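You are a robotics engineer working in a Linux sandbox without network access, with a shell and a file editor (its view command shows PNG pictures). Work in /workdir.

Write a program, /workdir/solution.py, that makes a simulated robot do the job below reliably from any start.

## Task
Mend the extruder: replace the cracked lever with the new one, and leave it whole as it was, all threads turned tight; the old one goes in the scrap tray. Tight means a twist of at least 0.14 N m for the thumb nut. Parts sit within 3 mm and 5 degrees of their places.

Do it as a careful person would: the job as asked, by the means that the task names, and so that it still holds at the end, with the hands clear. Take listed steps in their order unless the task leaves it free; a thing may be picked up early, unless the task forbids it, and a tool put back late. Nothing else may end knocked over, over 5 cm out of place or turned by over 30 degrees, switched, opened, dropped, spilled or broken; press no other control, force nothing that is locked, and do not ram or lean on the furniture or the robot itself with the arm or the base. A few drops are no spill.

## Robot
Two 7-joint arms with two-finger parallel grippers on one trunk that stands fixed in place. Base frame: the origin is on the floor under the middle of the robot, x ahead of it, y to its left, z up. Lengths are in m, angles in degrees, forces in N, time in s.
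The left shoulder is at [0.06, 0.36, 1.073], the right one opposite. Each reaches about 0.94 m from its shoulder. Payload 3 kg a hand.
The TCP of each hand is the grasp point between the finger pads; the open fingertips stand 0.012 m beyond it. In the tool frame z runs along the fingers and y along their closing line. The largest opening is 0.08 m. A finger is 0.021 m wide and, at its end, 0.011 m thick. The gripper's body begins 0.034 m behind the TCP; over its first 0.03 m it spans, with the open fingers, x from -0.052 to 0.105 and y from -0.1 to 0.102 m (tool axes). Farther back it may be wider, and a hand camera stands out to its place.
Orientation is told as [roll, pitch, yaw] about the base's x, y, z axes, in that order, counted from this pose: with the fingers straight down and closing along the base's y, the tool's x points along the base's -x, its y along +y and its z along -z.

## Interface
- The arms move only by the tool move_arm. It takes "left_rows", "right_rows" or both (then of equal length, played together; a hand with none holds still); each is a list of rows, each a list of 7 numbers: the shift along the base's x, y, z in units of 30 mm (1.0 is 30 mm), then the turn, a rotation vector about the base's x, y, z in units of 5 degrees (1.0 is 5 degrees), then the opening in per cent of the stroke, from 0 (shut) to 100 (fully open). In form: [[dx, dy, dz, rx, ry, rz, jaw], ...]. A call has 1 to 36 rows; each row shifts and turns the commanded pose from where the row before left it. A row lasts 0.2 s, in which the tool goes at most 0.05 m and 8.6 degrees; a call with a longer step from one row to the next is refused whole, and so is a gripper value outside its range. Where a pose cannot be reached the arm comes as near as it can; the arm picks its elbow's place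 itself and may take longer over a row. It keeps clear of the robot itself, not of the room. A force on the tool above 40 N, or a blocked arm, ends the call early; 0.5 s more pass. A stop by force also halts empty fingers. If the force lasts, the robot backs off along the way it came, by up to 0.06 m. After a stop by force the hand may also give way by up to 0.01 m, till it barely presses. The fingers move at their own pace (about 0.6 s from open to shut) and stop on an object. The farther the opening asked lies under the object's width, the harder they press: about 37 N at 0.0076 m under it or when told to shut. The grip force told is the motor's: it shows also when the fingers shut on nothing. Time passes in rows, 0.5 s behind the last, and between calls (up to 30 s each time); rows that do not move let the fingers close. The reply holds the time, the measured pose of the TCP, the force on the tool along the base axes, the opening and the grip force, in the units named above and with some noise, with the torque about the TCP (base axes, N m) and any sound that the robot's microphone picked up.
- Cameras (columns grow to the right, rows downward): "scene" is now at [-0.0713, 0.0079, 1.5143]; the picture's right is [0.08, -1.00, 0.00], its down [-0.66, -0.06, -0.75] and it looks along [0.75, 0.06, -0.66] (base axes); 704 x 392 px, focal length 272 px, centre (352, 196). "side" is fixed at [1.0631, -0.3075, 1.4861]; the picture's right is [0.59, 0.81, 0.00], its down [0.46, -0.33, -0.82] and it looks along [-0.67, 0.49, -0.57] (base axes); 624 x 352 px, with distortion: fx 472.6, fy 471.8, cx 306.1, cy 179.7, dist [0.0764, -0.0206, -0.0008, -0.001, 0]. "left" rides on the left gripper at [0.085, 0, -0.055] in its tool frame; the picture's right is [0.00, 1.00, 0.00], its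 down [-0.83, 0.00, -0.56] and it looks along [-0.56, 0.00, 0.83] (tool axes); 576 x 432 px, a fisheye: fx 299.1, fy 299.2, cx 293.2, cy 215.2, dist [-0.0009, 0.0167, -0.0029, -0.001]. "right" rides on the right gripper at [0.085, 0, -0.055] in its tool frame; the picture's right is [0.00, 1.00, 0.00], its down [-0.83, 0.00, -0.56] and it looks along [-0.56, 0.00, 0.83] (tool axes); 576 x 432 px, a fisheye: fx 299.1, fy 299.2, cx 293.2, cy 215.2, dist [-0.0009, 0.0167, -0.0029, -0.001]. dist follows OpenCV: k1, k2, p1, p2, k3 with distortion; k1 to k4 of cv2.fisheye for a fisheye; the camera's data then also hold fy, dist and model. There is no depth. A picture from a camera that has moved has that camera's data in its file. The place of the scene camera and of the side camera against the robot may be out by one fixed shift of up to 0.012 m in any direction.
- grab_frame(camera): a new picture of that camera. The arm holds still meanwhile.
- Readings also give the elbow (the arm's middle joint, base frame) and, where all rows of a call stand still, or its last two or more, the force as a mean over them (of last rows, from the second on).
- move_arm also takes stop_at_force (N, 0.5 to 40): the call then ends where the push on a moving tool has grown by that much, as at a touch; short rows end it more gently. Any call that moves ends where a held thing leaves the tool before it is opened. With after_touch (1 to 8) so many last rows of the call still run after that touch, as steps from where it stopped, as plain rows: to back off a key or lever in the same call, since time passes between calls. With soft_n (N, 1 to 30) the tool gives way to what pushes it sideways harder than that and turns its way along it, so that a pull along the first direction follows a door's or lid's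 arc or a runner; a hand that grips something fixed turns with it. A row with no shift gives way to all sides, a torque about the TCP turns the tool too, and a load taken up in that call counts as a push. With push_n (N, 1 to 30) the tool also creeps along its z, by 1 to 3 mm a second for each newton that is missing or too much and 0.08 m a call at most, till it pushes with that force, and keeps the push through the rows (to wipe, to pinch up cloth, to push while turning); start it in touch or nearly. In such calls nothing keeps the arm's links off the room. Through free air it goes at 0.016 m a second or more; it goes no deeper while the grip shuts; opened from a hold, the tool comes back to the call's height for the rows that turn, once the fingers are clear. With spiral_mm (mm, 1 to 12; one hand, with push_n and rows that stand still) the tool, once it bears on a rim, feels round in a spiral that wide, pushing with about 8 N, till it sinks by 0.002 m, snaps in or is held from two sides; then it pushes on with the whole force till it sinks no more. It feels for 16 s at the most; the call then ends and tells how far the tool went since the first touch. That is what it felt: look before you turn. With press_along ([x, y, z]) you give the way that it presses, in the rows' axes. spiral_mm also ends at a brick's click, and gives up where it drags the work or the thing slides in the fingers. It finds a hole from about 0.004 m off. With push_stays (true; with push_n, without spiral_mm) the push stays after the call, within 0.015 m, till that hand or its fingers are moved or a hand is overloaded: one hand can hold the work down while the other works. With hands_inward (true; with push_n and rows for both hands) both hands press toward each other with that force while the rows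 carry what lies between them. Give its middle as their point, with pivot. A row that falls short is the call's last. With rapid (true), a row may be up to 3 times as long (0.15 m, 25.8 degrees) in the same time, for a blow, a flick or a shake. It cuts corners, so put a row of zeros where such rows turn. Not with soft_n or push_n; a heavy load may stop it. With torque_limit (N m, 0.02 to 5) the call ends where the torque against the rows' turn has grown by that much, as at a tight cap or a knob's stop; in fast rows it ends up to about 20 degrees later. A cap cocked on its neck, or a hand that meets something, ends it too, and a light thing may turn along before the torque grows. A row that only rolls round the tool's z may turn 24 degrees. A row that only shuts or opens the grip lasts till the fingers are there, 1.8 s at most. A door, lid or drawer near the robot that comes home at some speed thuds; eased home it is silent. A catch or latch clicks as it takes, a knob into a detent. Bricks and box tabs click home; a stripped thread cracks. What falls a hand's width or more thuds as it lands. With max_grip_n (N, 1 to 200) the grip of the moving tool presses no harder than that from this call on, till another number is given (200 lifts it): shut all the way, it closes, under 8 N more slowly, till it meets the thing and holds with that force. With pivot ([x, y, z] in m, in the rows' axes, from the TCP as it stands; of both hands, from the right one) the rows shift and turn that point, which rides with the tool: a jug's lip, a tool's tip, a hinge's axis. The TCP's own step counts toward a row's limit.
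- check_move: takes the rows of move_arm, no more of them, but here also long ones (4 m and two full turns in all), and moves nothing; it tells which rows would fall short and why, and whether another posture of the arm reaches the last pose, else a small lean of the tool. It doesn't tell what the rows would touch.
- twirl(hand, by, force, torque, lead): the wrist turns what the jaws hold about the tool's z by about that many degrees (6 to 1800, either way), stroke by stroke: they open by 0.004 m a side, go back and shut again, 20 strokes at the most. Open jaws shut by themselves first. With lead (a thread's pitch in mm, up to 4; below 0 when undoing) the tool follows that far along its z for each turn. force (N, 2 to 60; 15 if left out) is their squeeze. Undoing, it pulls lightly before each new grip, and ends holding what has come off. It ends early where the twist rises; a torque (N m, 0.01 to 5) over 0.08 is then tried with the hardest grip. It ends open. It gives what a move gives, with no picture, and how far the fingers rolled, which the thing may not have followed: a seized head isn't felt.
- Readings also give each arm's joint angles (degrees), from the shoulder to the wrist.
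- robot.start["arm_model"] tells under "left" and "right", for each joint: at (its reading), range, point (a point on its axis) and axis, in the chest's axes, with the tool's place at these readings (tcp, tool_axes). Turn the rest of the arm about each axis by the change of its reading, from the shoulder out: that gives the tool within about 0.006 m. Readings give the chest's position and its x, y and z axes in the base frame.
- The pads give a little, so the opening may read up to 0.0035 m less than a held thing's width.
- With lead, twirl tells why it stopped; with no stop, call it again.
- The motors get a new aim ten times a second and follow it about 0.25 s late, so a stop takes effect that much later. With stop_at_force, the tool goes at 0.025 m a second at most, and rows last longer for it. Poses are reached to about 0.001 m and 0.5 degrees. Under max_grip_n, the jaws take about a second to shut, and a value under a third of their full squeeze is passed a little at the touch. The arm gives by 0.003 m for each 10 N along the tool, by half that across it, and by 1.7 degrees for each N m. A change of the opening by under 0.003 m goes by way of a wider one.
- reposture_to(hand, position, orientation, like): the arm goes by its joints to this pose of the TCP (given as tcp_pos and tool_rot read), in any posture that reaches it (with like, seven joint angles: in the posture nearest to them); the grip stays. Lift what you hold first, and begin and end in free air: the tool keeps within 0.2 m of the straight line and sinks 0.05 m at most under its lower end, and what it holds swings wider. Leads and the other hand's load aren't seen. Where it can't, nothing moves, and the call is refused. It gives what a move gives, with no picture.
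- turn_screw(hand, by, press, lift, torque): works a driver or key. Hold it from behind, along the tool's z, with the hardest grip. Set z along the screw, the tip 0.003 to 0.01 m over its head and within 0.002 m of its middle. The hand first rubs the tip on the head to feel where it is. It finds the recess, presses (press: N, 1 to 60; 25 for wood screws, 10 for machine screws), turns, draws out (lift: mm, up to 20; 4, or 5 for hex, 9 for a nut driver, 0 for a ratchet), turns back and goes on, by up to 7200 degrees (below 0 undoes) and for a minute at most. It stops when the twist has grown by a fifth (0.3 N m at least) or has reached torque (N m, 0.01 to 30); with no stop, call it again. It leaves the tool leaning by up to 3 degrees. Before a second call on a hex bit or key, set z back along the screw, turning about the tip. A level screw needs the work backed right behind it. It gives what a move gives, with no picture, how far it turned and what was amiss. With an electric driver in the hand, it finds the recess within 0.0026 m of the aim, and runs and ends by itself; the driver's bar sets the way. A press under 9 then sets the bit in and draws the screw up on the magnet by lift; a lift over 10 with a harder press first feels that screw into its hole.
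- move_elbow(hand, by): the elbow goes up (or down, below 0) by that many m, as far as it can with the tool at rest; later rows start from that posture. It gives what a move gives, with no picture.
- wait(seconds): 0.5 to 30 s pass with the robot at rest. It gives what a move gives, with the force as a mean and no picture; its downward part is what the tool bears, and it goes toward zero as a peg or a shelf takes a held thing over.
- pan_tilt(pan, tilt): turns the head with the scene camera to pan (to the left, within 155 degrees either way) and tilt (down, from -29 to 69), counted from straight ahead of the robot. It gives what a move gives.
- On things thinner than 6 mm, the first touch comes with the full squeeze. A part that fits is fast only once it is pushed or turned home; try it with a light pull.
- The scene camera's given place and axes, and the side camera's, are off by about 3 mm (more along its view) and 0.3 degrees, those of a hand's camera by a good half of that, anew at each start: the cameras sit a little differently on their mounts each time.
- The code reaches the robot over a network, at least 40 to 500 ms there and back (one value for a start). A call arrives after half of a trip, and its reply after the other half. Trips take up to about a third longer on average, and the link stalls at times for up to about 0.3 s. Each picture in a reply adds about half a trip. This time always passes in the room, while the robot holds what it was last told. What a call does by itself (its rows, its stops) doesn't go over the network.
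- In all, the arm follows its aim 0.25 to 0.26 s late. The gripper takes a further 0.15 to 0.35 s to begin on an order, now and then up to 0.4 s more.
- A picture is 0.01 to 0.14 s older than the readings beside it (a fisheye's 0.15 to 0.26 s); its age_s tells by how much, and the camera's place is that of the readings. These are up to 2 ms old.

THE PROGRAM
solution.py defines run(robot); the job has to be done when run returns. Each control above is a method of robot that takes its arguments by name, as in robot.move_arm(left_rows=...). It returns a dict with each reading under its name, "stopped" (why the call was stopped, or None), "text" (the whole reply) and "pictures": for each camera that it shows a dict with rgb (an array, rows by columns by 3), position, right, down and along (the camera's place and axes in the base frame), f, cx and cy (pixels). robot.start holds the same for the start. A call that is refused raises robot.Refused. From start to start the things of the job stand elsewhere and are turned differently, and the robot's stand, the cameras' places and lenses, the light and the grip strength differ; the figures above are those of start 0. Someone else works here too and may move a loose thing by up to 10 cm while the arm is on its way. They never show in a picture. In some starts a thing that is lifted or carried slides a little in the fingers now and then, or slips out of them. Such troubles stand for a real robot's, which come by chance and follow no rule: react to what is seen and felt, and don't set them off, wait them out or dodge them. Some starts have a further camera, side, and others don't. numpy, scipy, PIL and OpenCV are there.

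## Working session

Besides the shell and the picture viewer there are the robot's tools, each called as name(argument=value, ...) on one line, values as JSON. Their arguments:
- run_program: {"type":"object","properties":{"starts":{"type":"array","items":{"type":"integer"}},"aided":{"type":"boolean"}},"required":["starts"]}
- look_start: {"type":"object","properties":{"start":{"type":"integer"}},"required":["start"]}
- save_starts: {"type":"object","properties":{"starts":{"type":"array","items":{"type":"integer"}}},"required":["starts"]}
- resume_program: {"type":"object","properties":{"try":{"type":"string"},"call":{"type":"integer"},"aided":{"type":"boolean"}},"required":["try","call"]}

Start 0 reads:
time_s: 0.0
left_tcp_pos: [0.5807, 0.3319, 1.1915]
left_tool_rot: [0.0, 0.0, 0.0]
left_wrist_force: [-0.1, -0.3, 0.6]
left_torque: [0.03, 0.01, 0.02]
left_finger_gap: 0.0802
left_gripper_force: 0.1
left_joint angles: [0.2, -7.5, 2.7, 109.4, 0.4, 78.1, 2.8]
left_elbow: [0.1022, 0.3529, 1.3997]
right_tcp_pos: [0.5122, -0.1321, 1.1881]
right_tool_rot: [0.0, 0.0, 0.0]
right_wrist_force: [0.0, -0.2, 0.2]
right_torque: [0.0, -0.01, 0.01]
right_finger_gap: 0.0802
right_gripper_force: 0.0
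right_joint angles: [21.0, -10.2, 5.3, 112.8, 1.0, 77.4, 26.0]
right_elbow: [0.0801, -0.3452, 1.3958]
chest position: [-0.0, 0.0001, 1.0729]
chest axes: [[1.0, 0.0, 0.0], [0.0, 1.0, 0.0], [0.0, 0.0, 1.0]]
head pan, tilt: [4.9, 41.4]
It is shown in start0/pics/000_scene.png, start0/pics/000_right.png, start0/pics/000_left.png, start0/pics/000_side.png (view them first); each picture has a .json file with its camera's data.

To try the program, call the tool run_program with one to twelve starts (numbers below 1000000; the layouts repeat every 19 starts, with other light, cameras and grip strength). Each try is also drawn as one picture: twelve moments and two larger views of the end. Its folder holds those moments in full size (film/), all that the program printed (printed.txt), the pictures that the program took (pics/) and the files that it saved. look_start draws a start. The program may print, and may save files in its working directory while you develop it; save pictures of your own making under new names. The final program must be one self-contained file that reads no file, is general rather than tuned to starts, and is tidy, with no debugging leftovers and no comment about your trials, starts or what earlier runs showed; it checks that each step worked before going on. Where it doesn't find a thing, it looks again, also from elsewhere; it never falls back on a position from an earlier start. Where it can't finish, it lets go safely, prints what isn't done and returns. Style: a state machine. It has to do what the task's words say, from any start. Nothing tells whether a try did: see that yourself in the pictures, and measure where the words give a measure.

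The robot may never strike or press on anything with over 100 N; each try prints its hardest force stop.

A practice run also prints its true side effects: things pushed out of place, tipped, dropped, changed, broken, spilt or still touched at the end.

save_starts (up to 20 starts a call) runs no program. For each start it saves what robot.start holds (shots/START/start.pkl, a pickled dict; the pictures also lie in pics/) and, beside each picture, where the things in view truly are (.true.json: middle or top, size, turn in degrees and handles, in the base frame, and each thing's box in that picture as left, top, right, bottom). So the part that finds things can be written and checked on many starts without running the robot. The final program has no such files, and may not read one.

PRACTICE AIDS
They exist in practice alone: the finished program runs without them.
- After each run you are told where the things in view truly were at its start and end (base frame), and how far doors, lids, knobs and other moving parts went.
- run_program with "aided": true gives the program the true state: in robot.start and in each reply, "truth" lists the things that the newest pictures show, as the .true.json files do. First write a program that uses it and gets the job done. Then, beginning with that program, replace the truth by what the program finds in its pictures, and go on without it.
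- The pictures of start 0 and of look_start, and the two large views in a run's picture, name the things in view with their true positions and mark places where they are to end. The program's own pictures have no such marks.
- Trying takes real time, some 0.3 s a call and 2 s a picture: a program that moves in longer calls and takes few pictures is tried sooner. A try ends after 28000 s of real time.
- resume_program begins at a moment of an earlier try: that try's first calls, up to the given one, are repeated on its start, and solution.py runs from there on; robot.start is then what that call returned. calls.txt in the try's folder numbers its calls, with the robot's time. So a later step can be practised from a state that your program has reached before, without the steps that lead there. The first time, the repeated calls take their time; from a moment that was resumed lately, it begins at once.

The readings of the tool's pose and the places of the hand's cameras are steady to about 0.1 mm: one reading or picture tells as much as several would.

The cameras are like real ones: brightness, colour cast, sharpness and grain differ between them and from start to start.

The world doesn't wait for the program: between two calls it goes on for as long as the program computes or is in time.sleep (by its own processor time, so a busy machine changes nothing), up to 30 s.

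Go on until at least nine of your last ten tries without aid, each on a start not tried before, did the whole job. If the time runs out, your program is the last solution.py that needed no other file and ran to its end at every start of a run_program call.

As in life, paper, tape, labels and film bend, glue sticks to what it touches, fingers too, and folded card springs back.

```bash
cd /workdir; ls -laR . | head -50; cat start0/pics/*.json; nproc; free -g
```

```text
.:
total 16
drwxr-xr-x  4 agent agent 4096 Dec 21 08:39 .
drwxr-xr-x 22 root  root  4096 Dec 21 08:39 ..
drwxr-xr-x  2 agent agent 4096 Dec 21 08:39 pics
drwxr-xr-x  3 agent agent 4096 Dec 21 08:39 start0

./pics:
total 8
drwxr-xr-x 2 agent agent 4096 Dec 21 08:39 .
drwxr-xr-x 4 agent agent 4096 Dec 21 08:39 ..

./start0:
total 12
drwxr-xr-x 3 agent agent 4096 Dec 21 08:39 .
drwxr-xr-x 4 agent agent 4096 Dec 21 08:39 ..
drwxr-xr-x 2 agent agent 4096 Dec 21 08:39 pics

./start0/pics:
total 1500
drwxr-xr-x 2 agent agent   4096 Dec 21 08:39 .
drwxr-xr-x 3 agent agent   4096 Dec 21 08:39 ..
-rw-r--r-- 1 agent agent    273 Jan  1  1970 000_left.json
-rw-r--r-- 1 agent agent 375428 Jan  1  1970 000_left.png
-rw-r--r-- 1 agent agent    273 Jan  1  1970 000_right.json
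-rw-r--r-- 1 agent agent 392414 Jan  1  1970 000_right.png
-rw-r--r-- 1 agent agent    197 Jan  1  1970 000_scene.json
-rw-r--r-- 1 agent agent 436792 Jan  1  1970 000_scene.png
-rw-r--r-- 1 agent agent    276 Jan  1  1970 000_side.json
-rw-r--r-- 1 agent agent 300464 Jan  1  1970 000_side.png
{"position": [0.4958, 0.3319, 1.2469], "right": [-0.0007, 1.0, 0.0014], "down": [0.8273, -0.0002, 0.5618], "along": [0.5618, 0.0015, -0.8273], "f": 299.1, "cx": 293.2, "cy": 215.2, "fy": 299.2, "dist": [-0.0009, 0.0167, -0.0029, -0.001], "model": "fisheye", "age_s": 0.217}{"position": [0.4269, -0.1315, 1.243], "right": [-0.0006, 1.0, 0.0014], "down": [0.8272, -0.0004, 0.5618], "along": [0.5618, 0.0015, -0.8272], "f": 299.1, "cx": 293.2, "cy": 215.2, "fy": 299.2, "dist": [-0.0009, 0.0167, -0.0029, -0.001], "model": "fisheye", "age_s": 0.242}{"position": [-0.0713, 0.0079, 1.5143], "right": [0.0847, -0.9964, 0.0], "down": [-0.659, -0.056, -0.7501], "along": [0.7474, 0.0636, -0.6614], "f": 272.1, "cx": 352.0, "cy": 196.0, "age_s": 0.026}{"position": [1.0631, -0.3075, 1.4861], "right": [0.5886, 0.8084, 0.0], "down": [0.4577, -0.3332, -0.8243], "along": [-0.6664, 0.4852, -0.5662], "f": 472.6, "cx": 306.1, "cy": 179.7, "fy": 471.8, "dist": [0.0764, -0.0206, -0.0008, -0.001, 0], "model": "radial", "age_s": 0.12}2
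               total        used        free      shared  buff/cache   available
Mem:               3           0           3           0           0           3
Swap:              0           0           0
```

View /workdir/start0/pics/000_scene.png

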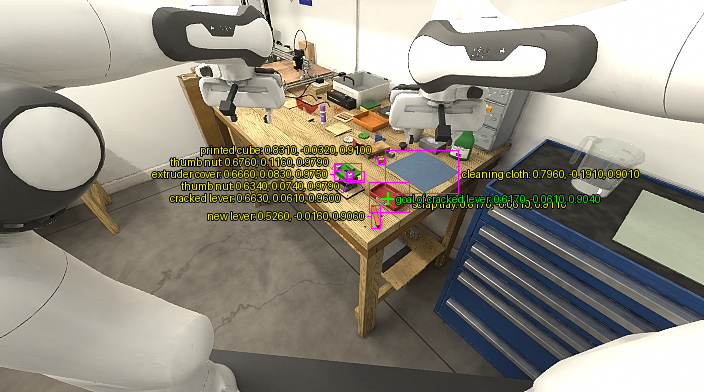

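View /workdir/start0/pics/000_right.png

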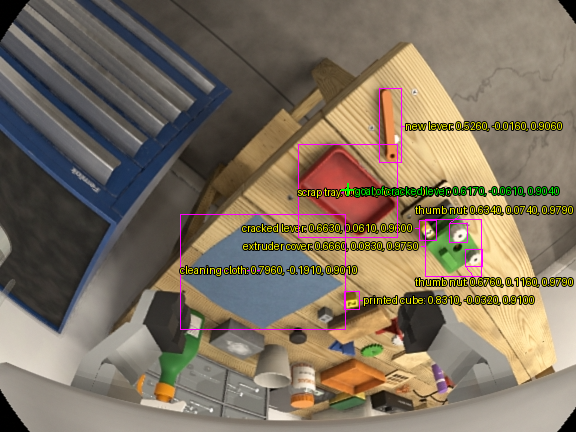

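View /workdir/start0/pics/000_left.png

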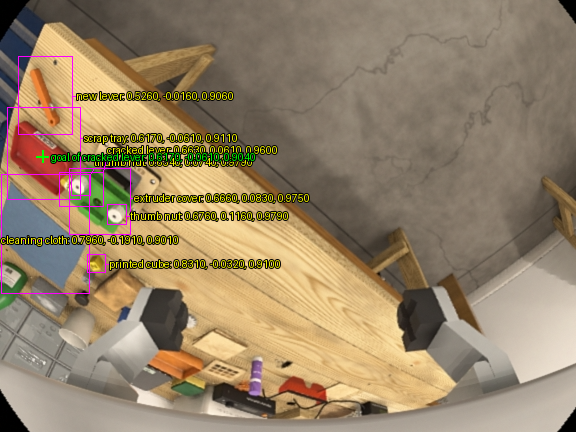

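View /workdir/start0/pics/000_side.png

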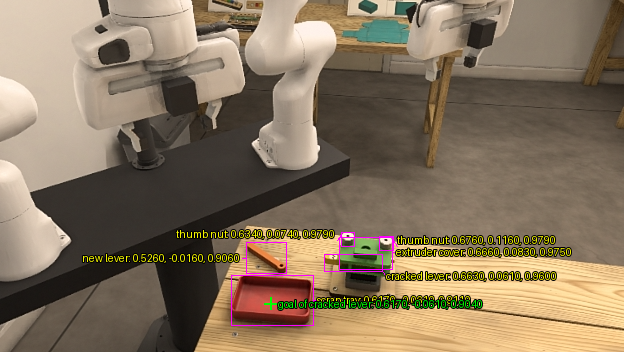

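save_starts(starts=[0,1,2,3,4,5,6,7,8,9,10,11,12,13,14,15,16,17,18])

```text
shots/0: start.pkl, pics/000_scene.true.json, pics/000_right.true.json, pics/000_left.true.json, pics/000_side.true.json
shots/1: start.pkl, pics/000_scene.true.json, pics/000_right.true.json, pics/000_left.true.json, pics/000_side.true.json
shots/2: start.pkl, pics/000_scene.true.json, pics/000_right.true.json, pics/000_left.true.json, pics/000_side.true.json
shots/3: start.pkl, pics/000_scene.true.json, pics/000_right.true.json, pics/000_left.true.json, pics/000_side.true.json
shots/4: start.pkl, pics/000_scene.true.json, pics/000_right.true.json, pics/000_left.true.json, pics/000_side.true.json
shots/5: start.pkl, pics/000_scene.true.json, pics/000_right.true.json, pics/000_left.true.json, pics/000_side.true.json
shots/6: start.pkl, pics/000_scene.true.json, pics/000_right.true.json, pics/000_left.true.json, pics/000_side.true.json
shots/7: start.pkl, pics/000_scene.true.json, pics/000_right.true.json, pics/000_left.true.json, pics/000_side.true.json
shots/8: start.pkl, pics/000_scene.true.json, pics/000_right.true.json, pics/000_left.true.json, pics/000_side.true.json
shots/9: start.pkl, pics/000_scene.true.json, pics/000_right.true.json, pics/000_left.true.json, pics/000_side.true.json
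shots/10: start.pkl, pics/000_scene.true.json, pics/000_right.true.json, pics/000_left.true.json, pics/000_side.true.json
shots/11: start.pkl, pics/000_scene.true.json, pics/000_right.true.json, pics/000_left.true.json, pics/000_side.true.json
shots/12: start.pkl, pics/000_scene.true.json, pics/000_right.true.json, pics/000_left.true.json, pics/000_side.true.json
shots/13: start.pkl, pics/000_scene.true.json, pics/000_right.true.json, pics/000_left.true.json, pics/000_side.true.json
shots/14: start.pkl, pics/000_scene.true.json, pics/000_right.true.json, pics/000_left.true.json, pics/000_side.true.json
shots/15: start.pkl, pics/000_scene.true.json, pics/000_right.true.json, pics/000_left.true.json, pics/000_side.true.json
shots/16: start.pkl, pics/000_scene.true.json, pics/000_right.true.json, pics/000_left.true.json, pics/000_side.true.json
shots/17: start.pkl, pics/000_scene.true.json, pics/000_right.true.json, pics/000_left.true.json, pics/000_side.true.json
shots/18: start.pkl, pics/000_scene.true.json, pics/000_right.true.json, pics/000_left.true.json, pics/000_side.true.json
```

```bash
cd /workdir; ls shots/0 shots/0/pics; cat shots/0/pics/000_scene.true.json; echo; python3 -c "
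import pickle
s=pickle.load(open('shots/0/start.pkl','rb'))
for k,v in s.items():
    if k=='pictures':
        for c,p in v.items(): print(c,{a:(b if a!='rgb' else b.shape) for a,b in p.items()})
    else: print(k,v)
"; python3 -c "import cv2,scipy,numpy,sys;print(cv2.__version__,scipy.__version__,numpy.__version__,sys.version)"; pip list 2>/dev/null
```

```text
shots/0:
pics
start.pkl

shots/0/pics:
000_left.json
000_left.png
000_left.true.json
000_right.json
000_right.png
000_right.true.json
000_scene.json
000_scene.png
000_scene.true.json
000_side.json
000_side.png
000_side.true.json
{"time_s": 0.0, "things": [{"name": "new lever", "centre": [0.526, -0.016, 0.906], "size": [0.091, 0.019, 0.012], "yaw": -168.0, "tilt": 0, "foot_top_z": [0.9, 0.912], "box": [371, 205, 380, 228]}, {"name": "extruder cover", "centre": [0.666, 0.083, 0.975], "size": [0.08, 0.056, 0.017], "yaw": -135.0, "tilt": 0, "foot_top_z": [0.967, 0.984], "box": [334, 163, 361, 180]}, {"name": "thumb nut", "centre": [0.676, 0.116, 0.979], "size": [0.021, 0.02, 0.012], "yaw": -135.0, "tilt": 0, "foot_top_z": [0.973, 0.985], "box": [335, 164, 341, 170]}, {"name": "thumb nut", "centre": [0.634, 0.074, 0.979], "size": [0.021, 0.02, 0.012], "yaw": -135.0, "tilt": 0, "foot_top_z": [0.973, 0.985], "box": [346, 172, 352, 178]}, {"name": "cracked lever", "centre": [0.663, 0.061, 0.96], "size": [0.091, 0.019, 0.012], "yaw": -135.0, "tilt": 0, "foot_top_z": [0.954, 0.966], "box": [347, 171, 364, 182]}, {"name": "scrap tray", "top": [0.617, -0.061, 0.904], "size": [0.114, 0.069], "yaw": -132.0}, {"name": "scrap tray", "centre": [0.617, -0.061, 0.911], "size": [0.12, 0.075, 0.022], "yaw": -132.0, "tilt": 0, "foot_top_z": [0.9, 0.922], "box": [369, 182, 409, 212]}, {"name": "cleaning cloth", "centre": [0.796, -0.191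, 0.901], "corners": [[0.934, -0.192, 0.902], [0.799, -0.047, 0.901], [0.655, -0.182, 0.901], [0.791, -0.327, 0.901]], "top_z": 0.902, "box": [385, 150, 458, 193]}, {"name": "printed cube", "centre": [0.831, -0.032, 0.91], "size": [0.02, 0.02, 0.02], "yaw": 13.0, "tilt": 0, "foot_top_z": [0.9, 0.92], "box": [378, 157, 384, 164]}]}
stopped None
text time_s: 0.0
left_tcp_pos: [0.5807, 0.3319, 1.1915]
left_tool_rot: [0.0, 0.0, 0.0]
left_wrist_force: [-0.1, -0.3, 0.6]
left_torque: [0.03, 0.01, 0.02]
left_finger_gap: 0.0802
left_gripper_force: 0.1
left_joint angles: [0.2, -7.5, 2.7, 109.4, 0.4, 78.1, 2.8]
left_elbow: [0.1022, 0.3529, 1.3997]
right_tcp_pos: [0.5122, -0.1321, 1.1881]
right_tool_rot: [0.0, 0.0, 0.0]
right_wrist_force: [0.0, -0.2, 0.2]
right_torque: [0.0, -0.01, 0.01]
right_finger_gap: 0.0802
right_gripper_force: 0.0
right_joint angles: [21.0, -10.2, 5.3, 112.8, 1.0, 77.4, 26.0]
right_elbow: [0.0801, -0.3452, 1.3958]
chest position: [-0.0, 0.0001, 1.0729]
chest axes: [[1.0, 0.0, 0.0], [0.0, 1.0, 0.0], [0.0, 0.0, 1.0]]
head pan, tilt: [4.9, 41.4]
time_s 0.0
left_tcp_pos [0.5807, 0.3319, 1.1915]
left_tool_rot [0.0, 0.0, 0.0]
left_wrist_force [-0.1, -0.3, 0.6]
left_torque [0.03, 0.01, 0.02]
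left_finger_gap 0.0802
left_gripper_force 0.1
left_joint angles [0.2, -7.5, 2.7, 109.4, 0.4, 78.1, 2.8]
left_elbow [0.1022, 0.3529, 1.3997]
right_tcp_pos [0.5122, -0.1321, 1.1881]
right_tool_rot [0.0, 0.0, 0.0]
right_wrist_force [0.0, -0.2, 0.2]
right_torque [0.0, -0.01, 0.01]
right_finger_gap 0.0802
right_gripper_force 0.0
right_joint angles [21.0, -10.2, 5.3, 112.8, 1.0, 77.4, 26.0]
right_elbow [0.0801, -0.3452, 1.3958]
chest position [-0.0, 0.0001, 1.0729]
chest axes [[1.0, 0.0, 0.0], [0.0, 1.0, 0.0], [0.0, 0.0, 1.0]]
head pan, tilt [4.9, 41.4]
scene {'position': array([-0.0713,  0.0079,  1.5143]), 'right': array([ 0.0847, -0.9964,  0.    ]), 'down': array([-0.659 , -0.056 , -0.7501]), 'along': array([ 0.7474,  0.0636, -0.6614]), 'f': 272.1, 'cx': 352.0, 'cy': 196.0, 'age_s': 0.026, 'rgb': (392, 704, 3)}
right {'position': array([ 0.4269, -0.1315,  1.243 ]), 'right': array([-6.0e-04,  1.0e+00,  1.4e-03]), 'down': array([ 8.272e-01, -4.000e-04,  5.618e-01]), 'along': array([ 0.5618,  0.0015, -0.8272]), 'f': 299.1, 'cx': 293.2, 'cy': 215.2, 'fy': 299.2, 'dist': array([-0.0009,  0.0167, -0.0029, -0.001 ]), 'model': 'fisheye', 'age_s': 0.242, 'rgb': (432, 576, 3)}
left {'position': array([0.4958, 0.3319, 1.2469]), 'right': array([-7.0e-04,  1.0e+00,  1.4e-03]), 'down': array([ 8.273e-01, -2.000e-04,  5.618e-01]), 'along': array([ 0.5618,  0.0015, -0.8273]), 'f': 299.1, 'cx': 293.2, 'cy': 215.2, 'fy': 299.2, 'dist': array([-0.0009,  0.0167, -0.0029, -0.001 ]), 'model': 'fisheye', 'age_s': 0.217, 'rgb': (432, 576, 3)}
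side {'position': array([ 1.0631, -0.3075,  1.4861]), 'right': array([0.5886, 0.8084, 0.    ]), 'down': array([ 0.4577, -0.3332, -0.8243]), 'along': array([-0.6664,  0.4852, -0.5662]), 'f': 472.6, 'cx': 306.1, 'cy': 179.7, 'fy': 471.8, 'dist': array([ 0.0764, -0.0206, -0.0008, -0.001 ,  0.    ]), 'model': 'radial', 'age_s': 0.12, 'rgb': (352, 624, 3)}
arm_model {'left': {'at': [0.2, -7.49, 2.7, 109.38, 0.36, 78.1, 2.8], 'range': [[-164.0, 164.0], [-99.0, 99.0], [-164.0, 164.0], [6.0, 174.0], [-164.0, 164.0], [-33.0, 179.0], [-209.0, 119.0]], 'point': [[0.06, 0.36, 0.0], [0.06, 0.36, 0.0], [0.0188, 0.3601, 0.3133], [0.1005, 0.356, 0.324], [0.4928, 0.3363, 0.3256], [0.4928, 0.3363, 0.3256], [0.5807, 0.332, 0.2186]], 'axis': [[0.0, 0.0, -1.0], [0.0034, 1.0, 0.0], [0.1303, -0.0004, -0.9915], [0.0501, 0.9987, 0.0061], [-0.9773, 0.0477, 0.2062], [0.0488, 0.9988, 0.0], [0.0, 0.0, 1.0]], 'slides': [False, False, False, False, False, False, False], 'tcp': [0.5807, 0.332, 0.1186], 'tool_axes': [[-1.0, 0.0, 0.0], [0.0, 1.0, 0.0], [0.0, 0.0, -1.0]]}, 'right': {'at': [21.04, -10.18, 5.25, 112.75, 0.95, 77.39, 26.01], 'range': [[-164.0, 164.0], [-99.0, 99.0], [-164.0, 164.0], [6.0, 174.0], [-164.0, 164.0], [-33.0, 179.0], [-209.0, 119.0]], 'point': [[0.06, -0.36, 0.0], [0.06, -0.36, 0.0], [0.0079, -0.3801, 0.311], [0.0806, -0.344, 0.3255], [0.433, -0.1705, 0.3222], [0.433, -0.1705, 0.3222], [0.5121, -0.1319, 0.2152]], 'axis': [[0.0, 0.0, 1.0], [-0.3591, 0.9333, 0.0], [-0.165, -0.0635, 0.9843], [-0.4417, 0.897, -0.0162], [0.877, 0.4279, -0.2183], [-0.4385, 0.8987, 0.0], [0.0, 0.0, -1.0]], 'slides': [False, False, False, False, False, False, False], 'tcp': [0.5121, -0.1319, 0.1152], 'tool_axes': [[-1.0, 0.0, 0.0], [0.0, 1.0, 0.0], [0.0, 0.0, -1.0]]}}
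4.12.0 1.16.1 2.3.5 3.13.15 (main, Aug  5 2026, 12:25:43) [GCC 15.3.0]
```

```bash
cd /workdir; python3 -c "
import pickle,json,glob
for i in range(19):
    s=pickle.load(open(f'shots/{i}/start.pkl','rb'))
    print('==',i,list(s['pictures']),s['left_tcp_pos'],s['right_tcp_pos'],s['left_tool_rot'],s['right_tool_rot'],s['chest position'],s['head pan, tilt'],s['pictures']['scene']['rgb'].shape,s['pictures']['scene']['f'],s['pictures']['right']['rgb'].shape,s['pictures']['right']['f'],s['pictures']['right'].get('model'))
    seen=set()
    for f in glob.glob(f'shots/{i}/pics/*.true.json'):
        for t in json.load(open(f))['things']:
            k=(t['name'],str(t.get('centre')))
            if k in seen or 'centre' not in t: continue
            seen.add(k)
            print('   ',t['name'],t['centre'],t.get('size'),t.get('yaw'),t.get('foot_top_z'))
"
python3 -c "
import cv2,numpy as np
for cam in ['scene','right','left','side']:
  for g in range(2):
    ims=[cv2.resize(cv2.imread(f'shots/{i}/pics/000_{cam}.png'),(640,400)) for i in range(g*10,min(19,g*10+10))]
    while len(ims)<12: ims.append(ims[0]*0)
    cv2.imwrite(f'pics/m_{cam}{g}.png',np.vstack([np.hstack(ims[r*3:r*3+3]) for r in range(4)]))
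"
```

```text
== 0 ['scene', 'right', 'left', 'side'] [0.5807, 0.3319, 1.1915] [0.5122, -0.1321, 1.1881] [0.0, 0.0, 0.0] [0.0, 0.0, 0.0] [-0.0, 0.0001, 1.0729] [4.9, 41.4] (392, 704, 3) 272.1 (432, 576, 3) 299.1 fisheye
    new lever [0.526, -0.016, 0.906] [0.091, 0.019, 0.012] -168.0 [0.9, 0.912]
    extruder cover [0.666, 0.083, 0.975] [0.08, 0.056, 0.017] -135.0 [0.967, 0.984]
    thumb nut [0.676, 0.116, 0.979] [0.021, 0.02, 0.012] -135.0 [0.973, 0.985]
    thumb nut [0.634, 0.074, 0.979] [0.021, 0.02, 0.012] -135.0 [0.973, 0.985]
    cracked lever [0.663, 0.061, 0.96] [0.091, 0.019, 0.012] -135.0 [0.954, 0.966]
    scrap tray [0.617, -0.061, 0.911] [0.12, 0.075, 0.022] -132.0 [0.9, 0.922]
    cleaning cloth [0.796, -0.191, 0.901] None None None
    printed cube [0.831, -0.032, 0.91] [0.02, 0.02, 0.02] 13.0 [0.9, 0.92]
== 1 ['scene', 'right', 'left', 'side'] [0.6395, 0.2541, 1.2243] [0.5355, -0.2645, 1.235] [0.0, 0.0, 0.0] [0.0, 0.0, 0.0] [-0.0001, 0.0002, 1.0731] [-5.6, 42.5] (392, 704, 3) 245.1 (432, 576, 3) 299.1 fisheye
    new lever [0.549, -0.001, 0.906] [0.091, 0.019, 0.012] -92.0 [0.9, 0.912]
    extruder cover [0.631, 0.048, 0.975] [0.08, 0.056, 0.017] -135.0 [0.967, 0.984]
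    drive gear [0.628, 0.051, 0.96] [0.012, 0.012, 0.012] -135.0 [0.954, 0.966]
    thumb nut [0.641, 0.081, 0.979] [0.021, 0.02, 0.012] -135.0 [0.973, 0.985]
    thumb nut [0.598, 0.038, 0.979] [0.021, 0.02, 0.012] -135.0 [0.973, 0.985]
    cracked lever [0.627, 0.026, 0.96] [0.091, 0.019, 0.012] -135.0 [0.954, 0.966]
    glass cleaner bottle trigger [0.843, -0.417, 1.08] None None None
    scrap tray [0.669, -0.102, 0.911] [0.12, 0.075, 0.022] -128.0 [0.9, 0.922]
    cleaning cloth [0.76, -0.226, 0.901] None None None
    glass cleaner bottle [0.856, -0.389, 1.012] [0.099, 0.052, 0.225] 65.0 [0.9, 1.125]
== 2 ['scene', 'right', 'left', 'side'] [0.5787, 0.2138, 1.2322] [0.5046, -0.2667, 1.2412] [0.0, 0.0, 0.0] [0.0, 0.0, 0.0] [0.0, -0.0, 1.073] [-10.0, 39.2] (392, 704, 3) 300.3 (432, 576, 3) 299.1 fisheye
    new lever [0.719, 0.044, 0.906] [0.091, 0.019, 0.012] -66.0 [0.9, 0.912]
    extruder cover [0.631, -0.093, 0.975] [0.08, 0.056, 0.017] -135.0 [0.967, 0.984]
    thumb nut [0.641, -0.061, 0.979] [0.021, 0.02, 0.012] -135.0 [0.973, 0.985]
    thumb nut [0.598, -0.103, 0.979] [0.021, 0.02, 0.012] -135.0 [0.973, 0.985]
    cracked lever [0.627, -0.115, 0.96] [0.091, 0.019, 0.012] -135.0 [0.954, 0.966]
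    scrap tray [0.623, -0.218, 0.911] [0.12, 0.075, 0.022] -169.0 [0.9, 0.922]
    cleaning cloth [0.76, -0.367, 0.901] None None None
    printed cube [0.796, -0.208, 0.91] [0.02, 0.02, 0.02] 13.0 [0.9, 0.92]
== 3 ['scene', 'right', 'left', 'side'] [0.5829, 0.2663, 1.1799] [0.5457, -0.2708, 1.2536] [-0.1, 0.0, -0.1] [0.0, 0.0, 0.0] [0.0, 0.0001, 1.073] [-2.4, 43.0] (392, 704, 3) 238.1 (432, 576, 3) 299.1 fisheye
    new lever [0.469, -0.04, 0.906] [0.091, 0.019, 0.012] -137.0 [0.9, 0.912]
    extruder cover [0.595, 0.013, 0.975] [0.08, 0.056, 0.017] -135.0 [0.967, 0.984]
    thumb nut [0.605, 0.045, 0.979] [0.021, 0.02, 0.012] -135.0 [0.973, 0.985]
    thumb nut [0.563, 0.003, 0.979] [0.021, 0.02, 0.012] -135.0 [0.973, 0.985]
    cracked lever [0.592, -0.009, 0.96] [0.091, 0.019, 0.012] -135.0 [0.954, 0.966]
    scrap tray [0.55, -0.119, 0.911] [0.12, 0.075, 0.022] 80.0 [0.9, 0.922]
    cleaning cloth [0.725, -0.261, 0.901] None None None
    glass cleaner bottle [0.82, -0.424, 1.012] [0.099, 0.052, 0.225] 65.0 [0.9, 1.125]
    printed cube [0.76, -0.103, 0.91] [0.02, 0.02, 0.02] 13.0 [0.9, 0.92]
    printed cube [0.803, -0.145, 0.91] [0.02, 0.02, 0.02] 50.0 [0.9, 0.92]
== 4 ['scene', 'right', 'left', 'side'] [0.6179, 0.1875, 1.2053] [0.6049, -0.2641, 1.2422] [0.0, 0.0, 0.0] [0.0, 0.0, 0.0] [0.0001, -0.0001, 1.0731] [-9.6, 42.1] (392, 704, 3) 284.9 (432, 576, 3) 299.1 fisheye
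    new lever [0.536, -0.065, 0.906] [0.091, 0.019, 0.012] 109.0 [0.9, 0.912]
    extruder cover [0.631, -0.023, 0.975] [0.08, 0.056, 0.017] -135.0 [0.967, 0.984]
    drive gear [0.628, -0.02, 0.96] [0.012, 0.012, 0.012] -135.0 [0.954, 0.966]
    thumb nut [0.641, 0.01, 0.979] [0.021, 0.02, 0.012] -135.0 [0.973, 0.985]
    thumb nut [0.598, -0.033, 0.979] [0.021, 0.02, 0.012] -135.0 [0.973, 0.985]
    cracked lever [0.627, -0.045, 0.96] [0.091, 0.019, 0.012] -135.0 [0.954, 0.966]
    scrap tray [0.66, -0.169, 0.911] [0.12, 0.075, 0.022] -136.0 [0.9, 0.922]
    glass cleaner bottle trigger [0.843, -0.487, 1.08] None None None
    cleaning cloth [0.76, -0.297, 0.901] None None None
    printed cube [0.795, -0.138, 0.91] [0.02, 0.02, 0.02] 13.0 [0.9, 0.92]
    glass cleaner bottle [0.856, -0.46, 1.012] [0.099, 0.052, 0.225] 65.0 [0.9, 1.125]
    printed cube [0.838, -0.18, 0.91] [0.02, 0.02, 0.02] 50.0 [0.9, 0.92]
    printed knob [0.902, -0.23, 0.913] [0.036, 0.036, 0.026] 87.0 [0.9, 0.926]
    sanding block [0.863, -0.113, 0.915] [0.11, 0.062, 0.03] -55.0 [0.9, 0.93]
== 5 ['scene', 'right', 'left', 'side'] [0.6133, 0.2899, 1.1788] [0.5538, -0.2072, 1.247] [0.0, 0.0, 0.0] [0.0, 0.0, 0.0] [0.0002, 0.0001, 1.0729] [-4.4, 35.4] (392, 704, 3) 276.7 (432, 576, 3) 299.1 fisheye
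    new lever [0.832, 0.05, 0.906] [0.091, 0.019, 0.012] 163.0 [0.9, 0.912]
    extruder cover [0.737, 0.013, 0.975] [0.08, 0.056, 0.017] -135.0 [0.967, 0.984]
    thumb nut [0.747, 0.045, 0.979] [0.021, 0.02, 0.012] -135.0 [0.973, 0.985]
    thumb nut [0.704, 0.003, 0.979] [0.021, 0.02, 0.012] -135.0 [0.973, 0.985]
    cracked lever [0.733, -0.009, 0.96] [0.091, 0.019, 0.012] -135.0 [0.954, 0.966]
    scrap tray [0.769, -0.136, 0.911] [0.12, 0.075, 0.022] -142.0 [0.9, 0.922]
== 6 ['scene', 'right', 'left', 'side'] [0.4668, 0.1324, 1.2731] [0.5015, -0.3, 1.1744] [0.0, 0.0, 0.0] [0.0, 0.0, 0.0] [0.0001, -0.0001, 1.0729] [-5.7, 43.8] (392, 704, 3) 244.0 (432, 576, 3) 299.1 fisheye
    new lever [0.467, -0.15, 0.906] [0.091, 0.019, 0.012] -44.0 [0.9, 0.912]
    extruder cover [0.595, -0.058, 0.975] [0.08, 0.056, 0.017] -135.0 [0.967, 0.984]
    thumb nut [0.605, -0.025, 0.979] [0.021, 0.02, 0.012] -135.0 [0.973, 0.985]
    thumb nut [0.563, -0.068, 0.979] [0.021, 0.02, 0.012] -135.0 [0.973, 0.985]
    cracked lever [0.592, -0.08, 0.96] [0.091, 0.019, 0.012] -135.0 [0.954, 0.966]
    scrap tray [0.602, -0.165, 0.911] [0.12, 0.075, 0.022] -138.0 [0.9, 0.922]
    cleaning cloth [0.725, -0.332, 0.901] None None None
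    glass cleaner bottle trigger [0.807, -0.523, 1.08] None None None
    printed cube [0.76, -0.173, 0.91] [0.02, 0.02, 0.02] 13.0 [0.9, 0.92]
    printed cube [0.803, -0.216, 0.91] [0.02, 0.02, 0.02] 50.0 [0.9, 0.92]
    glass cleaner bottle [0.82, -0.495, 1.012] [0.099, 0.052, 0.225] 65.0 [0.9, 1.125]
    sanding block [0.827, -0.148, 0.915] [0.11, 0.062, 0.03] -55.0 [0.9, 0.93]
    printed knob [0.866, -0.265, 0.913] [0.036, 0.036, 0.026] 87.0 [0.9, 0.926]
== 7 ['scene', 'right', 'left', 'side'] [0.454, 0.3442, 1.2274] [0.6161, -0.1089, 1.1862] [0.0, 0.0, 0.0] [0.0, 0.0, 0.0] [-0.0001, -0.0002, 1.073] [7.3, 41.8] (392, 704, 3) 292.2 (432, 576, 3) 299.1 fisheye
    new lever [0.711, 0.047, 0.906] [0.091, 0.019, 0.012] -43.0 [0.9, 0.912]
    extruder cover [0.631, 0.119, 0.975] [0.08, 0.056, 0.017] -135.0 [0.967, 0.984]
    drive gear [0.628, 0.122, 0.96] [0.012, 0.012, 0.012] -135.0 [0.954, 0.966]
    thumb nut [0.641, 0.151, 0.979] [0.021, 0.02, 0.012] -135.0 [0.973, 0.985]
    thumb nut [0.598, 0.109, 0.979] [0.021, 0.02, 0.012] -135.0 [0.973, 0.985]
    cracked lever [0.627, 0.097, 0.96] [0.091, 0.019, 0.012] -135.0 [0.954, 0.966]
    scrap tray [0.547, 0.018, 0.911] [0.12, 0.075, 0.022] -9.0 [0.9, 0.922]
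    cleaning cloth [0.76, -0.155, 0.901] None None None
    glass cleaner bottle trigger [0.843, -0.346, 1.08] None None None
    printed cube [0.795, 0.004, 0.91] [0.02, 0.02, 0.02] 13.0 [0.9, 0.92]
    printed cube [0.838, -0.039, 0.91] [0.02, 0.02, 0.02] 50.0 [0.9, 0.92]
    glass cleaner bottle [0.856, -0.318, 1.012] [0.099, 0.052, 0.225] 65.0 [0.9, 1.125]
    sanding block [0.863, 0.028, 0.915] [0.11, 0.062, 0.03] -55.0 [0.9, 0.93]
    printed knob [0.902, -0.088, 0.913] [0.036, 0.036, 0.026] 87.0 [0.9, 0.926]
    printed block [0.919, -0.212, 0.917] [0.09, 0.07, 0.035] -135.0 [0.9, 0.935]
== 8 ['scene', 'right', 'left', 'side'] [0.535, 0.282, 1.1727] [0.4554, -0.1671, 1.2655] [0.0, 0.0, 0.0] [0.0, 0.0, 0.0] [-0.0001, -0.0001, 1.073] [3.0, 40.3] (392, 704, 3) 299.8 (432, 576, 3) 299.1 fisheye
    new lever [0.552, -0.028, 0.906] [0.091, 0.019, 0.012] -2.0 [0.9, 0.912]
    extruder cover [0.666, 0.084, 0.975] [0.08, 0.056, 0.017] -135.0 [0.967, 0.984]
    thumb nut [0.676, 0.116, 0.979] [0.021, 0.02, 0.012] -135.0 [0.973, 0.985]
    thumb nut [0.634, 0.074, 0.979] [0.021, 0.02, 0.012] -135.0 [0.973, 0.985]
    cracked lever [0.663, 0.062, 0.96] [0.091, 0.019, 0.012] -135.0 [0.954, 0.966]
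== 9 ['scene', 'right', 'left', 'side'] [0.6359, 0.2519, 1.2055] [0.6318, -0.2643, 1.2225] [0.0, 0.0, 0.0] [0.0, 0.0, 0.0] [-0.0001, 0.0001, 1.073] [4.4, 40.1] (392, 704, 3) 275.9 (432, 576, 3) 299.1 fisheye
    new lever [0.58, 0.118, 0.906] [0.091, 0.019, 0.012] -108.0 [0.9, 0.912]
    extruder cover [0.631, 0.048, 0.975] [0.08, 0.056, 0.017] -135.0 [0.967, 0.984]
    drive gear [0.628, 0.051, 0.96] [0.012, 0.012, 0.012] -135.0 [0.954, 0.966]
    thumb nut [0.641, 0.081, 0.979] [0.021, 0.02, 0.012] -135.0 [0.973, 0.985]
    thumb nut [0.598, 0.038, 0.979] [0.021, 0.02, 0.012] -135.0 [0.973, 0.985]
    cracked lever [0.627, 0.026, 0.96] [0.091, 0.019, 0.012] -135.0 [0.954, 0.966]
    glass cleaner bottle trigger [0.843, -0.417, 1.08] None None None
    cleaning cloth [0.76, -0.226, 0.901] None None None
    glass cleaner bottle [0.856, -0.389, 1.012] [0.099, 0.052, 0.225] 65.0 [0.9, 1.125]
    scrap tray [0.639, -0.074, 0.911] [0.12, 0.075, 0.022] -143.0 [0.9, 0.922]
    printed cube [0.796, -0.067, 0.91] [0.02, 0.02, 0.02] 13.0 [0.9, 0.92]
    printed cube [0.838, -0.109, 0.91] [0.02, 0.02, 0.02] 50.0 [0.9, 0.92]
    wing nut [0.979, -0.471, 1.117] [0.038, 0.012, 0.019] -128.0 [1.107, 1.126]
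    printed block [0.919, -0.283, 0.917] [0.09, 0.07, 0.035] -135.0 [0.9, 0.935]
    printed knob [0.902, -0.159, 0.913] [0.036, 0.036, 0.026] 87.0 [0.9, 0.926]
== 10 ['scene', 'right', 'left', 'side'] [0.4644, 0.2278, 1.1782] [0.5033, -0.1701, 1.2375] [0.0, 0.0, 0.0] [0.0, 0.0, 0.0] [0.0, 0.0001, 1.073] [-0.4, 35.9] (392, 704, 3) 268.1 (432, 576, 3) 299.1 fisheye
    new lever [0.79, 0.159, 0.906] [0.091, 0.019, 0.012] 0.0 [0.9, 0.912]
    extruder cover [0.701, 0.048, 0.975] [0.08, 0.056, 0.017] -135.0 [0.967, 0.984]
    thumb nut [0.711, 0.081, 0.979] [0.021, 0.02, 0.012] -135.0 [0.973, 0.985]
    thumb nut [0.669, 0.038, 0.979] [0.021, 0.02, 0.012] -135.0 [0.973, 0.985]
    cracked lever [0.698, 0.026, 0.96] [0.091, 0.019, 0.012] -135.0 [0.954, 0.966]
    scrap tray [0.739, -0.062, 0.911] [0.12, 0.075, 0.022] 52.0 [0.9, 0.922]
== 11 ['scene', 'right', 'left', 'side'] [0.5134, 0.2831, 1.2184] [0.5819, -0.3011, 1.2178] [0.0, 0.0, 0.0] [0.0, 0.0, 0.0] [-0.0002, -0.0001, 1.0729] [-2.1, 43.0] (392, 704, 3) 260.1 (432, 576, 3) 299.1 fisheye
    new lever [0.651, 0.08, 0.906] [0.091, 0.019, 0.012] -44.0 [0.9, 0.912]
    extruder cover [0.595, 0.013, 0.975] [0.08, 0.056, 0.017] -135.0 [0.967, 0.984]
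    thumb nut [0.605, 0.045, 0.979] [0.021, 0.02, 0.012] -135.0 [0.973, 0.985]
    thumb nut [0.563, 0.003, 0.979] [0.021, 0.02, 0.012] -135.0 [0.973, 0.985]
    cracked lever [0.592, -0.009, 0.96] [0.091, 0.019, 0.012] -135.0 [0.954, 0.966]
    glass cleaner bottle trigger [0.807, -0.452, 1.08] None None None
    cleaning cloth [0.725, -0.261, 0.901] None None None
    glass cleaner bottle [0.82, -0.424, 1.012] [0.099, 0.052, 0.225] 65.0 [0.9, 1.125]
    scrap tray [0.518, -0.084, 0.911] [0.12, 0.075, 0.022] 83.0 [0.9, 0.922]
    printed cube [0.76, -0.103, 0.91] [0.02, 0.02, 0.02] 13.0 [0.9, 0.92]
    printed cube [0.803, -0.145, 0.91] [0.02, 0.02, 0.02] 50.0 [0.9, 0.92]
    printed block [0.884, -0.318, 0.917] [0.09, 0.07, 0.035] -135.0 [0.9, 0.935]
    printed knob [0.866, -0.194, 0.913] [0.036, 0.036, 0.026] 87.0 [0.9, 0.926]
    wing nut [0.943, -0.507, 1.117] [0.038, 0.012, 0.019] -128.0 [1.107, 1.126]
== 12 ['scene', 'right', 'left', 'side'] [0.5049, 0.1428, 1.232] [0.6079, -0.3121, 1.2069] [0.0, 0.0, 0.0] [0.0, 0.0, 0.0] [0.0003, -0.0, 1.073] [-5.9, 41.5] (392, 704, 3) 254.3 (432, 576, 3) 299.1 fisheye
    new lever [0.648, 0.071, 0.906] [0.091, 0.019, 0.012] 55.0 [0.9, 0.912]
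    extruder cover [0.56, -0.023, 0.975] [0.08, 0.056, 0.017] -135.0 [0.967, 0.984]
    drive gear [0.557, -0.02, 0.96] [0.012, 0.012, 0.012] -135.0 [0.954, 0.966]
    thumb nut [0.57, 0.01, 0.979] [0.021, 0.02, 0.012] -135.0 [0.973, 0.985]
    thumb nut [0.528, -0.033, 0.979] [0.021, 0.02, 0.012] -135.0 [0.973, 0.985]
    cracked lever [0.557, -0.045, 0.96] [0.091, 0.019, 0.012] -135.0 [0.954, 0.966]
    glass cleaner bottle trigger [0.772, -0.487, 1.08] None None None
    cleaning cloth [0.69, -0.297, 0.901] None None None
    glass cleaner bottle [0.785, -0.46, 1.012] [0.099, 0.052, 0.225] 65.0 [0.9, 1.125]
    scrap tray [0.551, -0.198, 0.911] [0.12, 0.075, 0.022] -139.0 [0.9, 0.922]
    printed cube [0.767, -0.18, 0.91] [0.02, 0.02, 0.02] 50.0 [0.9, 0.92]
    printed cube [0.725, -0.138, 0.91] [0.02, 0.02, 0.02] 13.0 [0.9, 0.92]
    printed knob [0.831, -0.23, 0.913] [0.036, 0.036, 0.026] 87.0 [0.9, 0.926]
    printed block [0.849, -0.354, 0.917] [0.09, 0.07, 0.035] -135.0 [0.9, 0.935]
    wing nut [0.908, -0.542, 1.117] [0.038, 0.012, 0.019] -128.0 [1.107, 1.126]
== 13 ['scene', 'right', 'left', 'side'] [0.5424, 0.208, 1.2327] [0.5616, -0.1687, 1.2299] [0.0, 0.0, 0.0] [0.0, 0.0, 0.0] [-0.0, 0.0, 1.073] [-4.4, 38.0] (392, 704, 3) 262.7 (432, 576, 3) 299.1 fisheye
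    new lever [0.686, 0.146, 0.906] [0.091, 0.019, 0.012] 34.0 [0.9, 0.912]
    extruder cover [0.701, 0.048, 0.975] [0.08, 0.056, 0.017] -135.0 [0.967, 0.984]
    thumb nut [0.711, 0.081, 0.979] [0.021, 0.02, 0.012] -135.0 [0.973, 0.985]
    thumb nut [0.669, 0.038, 0.979] [0.021, 0.02, 0.012] -135.0 [0.973, 0.985]
    cracked lever [0.698, 0.026, 0.96] [0.091, 0.019, 0.012] -135.0 [0.954, 0.966]
    scrap tray [0.698, -0.108, 0.911] [0.12, 0.075, 0.022] 107.0 [0.9, 0.922]
    cleaning cloth [0.831, -0.226, 0.901] None None None
== 14 ['scene', 'right', 'left', 'side'] [0.5138, 0.2314, 1.1841] [0.4953, -0.1463, 1.2244] [0.0, 0.0, 0.0] [0.0, 0.0, 0.0] [0.0001, -0.0001, 1.073] [-5.5, 40.7] (392, 704, 3) 257.8 (432, 576, 3) 299.1 fisheye
    new lever [0.67, 0.124, 0.906] [0.091, 0.019, 0.012] 31.0 [0.9, 0.912]
    extruder cover [0.595, 0.013, 0.975] [0.08, 0.056, 0.017] -135.0 [0.967, 0.984]
    thumb nut [0.605, 0.045, 0.979] [0.021, 0.02, 0.012] -135.0 [0.973, 0.985]
    thumb nut [0.563, 0.003, 0.979] [0.021, 0.02, 0.012] -135.0 [0.973, 0.985]
    cracked lever [0.592, -0.009, 0.96] [0.091, 0.019, 0.012] -135.0 [0.954, 0.966]
    scrap tray [0.614, -0.138, 0.911] [0.12, 0.075, 0.022] -117.0 [0.9, 0.922]
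    cleaning cloth [0.725, -0.261, 0.901] None None None
    printed cube [0.76, -0.102, 0.91] [0.02, 0.02, 0.02] 13.0 [0.9, 0.92]
    printed cube [0.803, -0.145, 0.91] [0.02, 0.02, 0.02] 50.0 [0.9, 0.92]
== 15 ['scene', 'right', 'left', 'side'] [0.5322, 0.3422, 1.2158] [0.5053, -0.1605, 1.2017] [0.0, 0.0, 0.0] [0.0, 0.0, 0.0] [-0.0001, -0.0001, 1.073] [5.6, 42.3] (392, 704, 3) 264.3 (432, 576, 3) 299.1 fisheye
    new lever [0.506, 0.037, 0.906] [0.091, 0.019, 0.012] -80.0 [0.9, 0.912]
    extruder cover [0.631, 0.119, 0.975] [0.08, 0.056, 0.017] -135.0 [0.967, 0.984]
    thumb nut [0.641, 0.151, 0.979] [0.021, 0.02, 0.012] -135.0 [0.973, 0.985]
    thumb nut [0.598, 0.109, 0.979] [0.021, 0.02, 0.012] -135.0 [0.973, 0.985]
    cracked lever [0.627, 0.097, 0.96] [0.091, 0.019, 0.012] -135.0 [0.954, 0.966]
    scrap tray [0.652, -0.017, 0.911] [0.12, 0.075, 0.022] -2.0 [0.9, 0.922]
    cleaning cloth [0.76, -0.155, 0.901] None None None
    glass cleaner bottle trigger [0.843, -0.346, 1.08] None None None
    glass cleaner bottle [0.856, -0.318, 1.012] [0.099, 0.052, 0.225] 65.0 [0.9, 1.125]
    printed cube [0.795, 0.004, 0.91] [0.02, 0.02, 0.02] 13.0 [0.9, 0.92]
== 16 ['scene', 'right', 'left', 'side'] [0.6033, 0.2256, 1.1732] [0.504, -0.2031, 1.1702] [0.0, 0.0, 0.0] [0.0, 0.0, 0.0] [0.0001, 0.0001, 1.0728] [-0.1, 39.9] (392, 704, 3) 281.5 (432, 576, 3) 299.1 fisheye
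    new lever [0.567, -0.073, 0.906] [0.091, 0.019, 0.012] 95.0 [0.9, 0.912]
    extruder cover [0.701, 0.048, 0.975] [0.08, 0.056, 0.017] -135.0 [0.967, 0.984]
    thumb nut [0.711, 0.081, 0.979] [0.021, 0.02, 0.012] -135.0 [0.973, 0.985]
    thumb nut [0.669, 0.038, 0.979] [0.021, 0.02, 0.012] -135.0 [0.973, 0.985]
    cracked lever [0.698, 0.026, 0.96] [0.091, 0.019, 0.012] -135.0 [0.954, 0.966]
    scrap tray [0.677, -0.124, 0.911] [0.12, 0.075, 0.022] -128.0 [0.9, 0.922]
    cleaning cloth [0.831, -0.226, 0.901] None None None
== 17 ['scene', 'right', 'left', 'side'] [0.5873, 0.1662, 1.1817] [0.5124, -0.2146, 1.2769] [0.0, 0.0, 0.0] [0.0, 0.0, 0.0] [0.0001, 0.0002, 1.0731] [-5.2, 41.3] (392, 704, 3) 286.1 (432, 576, 3) 299.1 fisheye
    new lever [0.529, -0.021, 0.906] [0.091, 0.019, 0.012] 89.0 [0.9, 0.912]
    extruder cover [0.631, -0.023, 0.975] [0.08, 0.056, 0.017] -135.0 [0.967, 0.984]
    thumb nut [0.641, 0.01, 0.979] [0.021, 0.02, 0.012] -135.0 [0.973, 0.985]
    thumb nut [0.598, -0.033, 0.979] [0.021, 0.02, 0.012] -135.0 [0.973, 0.985]
    cracked lever [0.627, -0.045, 0.96] [0.091, 0.019, 0.012] -135.0 [0.954, 0.966]
    scrap tray [0.599, -0.166, 0.911] [0.12, 0.075, 0.022] -124.0 [0.9, 0.922]
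== 18 ['scene', 'right', 'left', 'side'] [0.4967, 0.2516, 1.2719] [0.5699, -0.2504, 1.1954] [0.0, 0.0, 0.0] [0.0, 0.0, 0.0] [0.0001, 0.0, 1.0732] [1.0, 44.9] (392, 704, 3) 254.8 (432, 576, 3) 299.1 fisheye
    new lever [0.446, 0.005, 0.906] [0.091, 0.019, 0.012] -18.0 [0.9, 0.912]
    extruder cover [0.56, 0.048, 0.975] [0.08, 0.056, 0.017] -135.0 [0.967, 0.984]
    thumb nut [0.57, 0.081, 0.979] [0.021, 0.02, 0.012] -135.0 [0.973, 0.985]
    thumb nut [0.528, 0.038, 0.979] [0.021, 0.02, 0.012] -135.0 [0.973, 0.985]
    cracked lever [0.557, 0.026, 0.96] [0.091, 0.019, 0.012] -135.0 [0.954, 0.966]
    glass cleaner bottle trigger [0.772, -0.417, 1.08] None None None
    cleaning cloth [0.69, -0.226, 0.901] None None None
    glass cleaner bottle [0.785, -0.389, 1.012] [0.099, 0.052, 0.225] 65.0 [0.9, 1.125]
    scrap tray [0.575, -0.087, 0.911] [0.12, 0.075, 0.022] -131.0 [0.9, 0.922]
    printed cube [0.725, -0.067, 0.91] [0.02, 0.02, 0.02] 13.0 [0.9, 0.92]
    printed cube [0.767, -0.11, 0.91] [0.02, 0.02, 0.02] 50.0 [0.9, 0.92]
    printed knob [0.831, -0.159, 0.913] [0.036, 0.036, 0.026] 87.0 [0.9, 0.926]
    printed block [0.849, -0.283, 0.917] [0.09, 0.07, 0.035] -135.0 [0.9, 0.935]
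    wing nut [0.908, -0.472, 1.117] [0.038, 0.012, 0.019] -128.0 [1.107, 1.126]
    sanding block [0.792, -0.042, 0.915] [0.11, 0.062, 0.03] -55.0 [0.9, 0.93]
```

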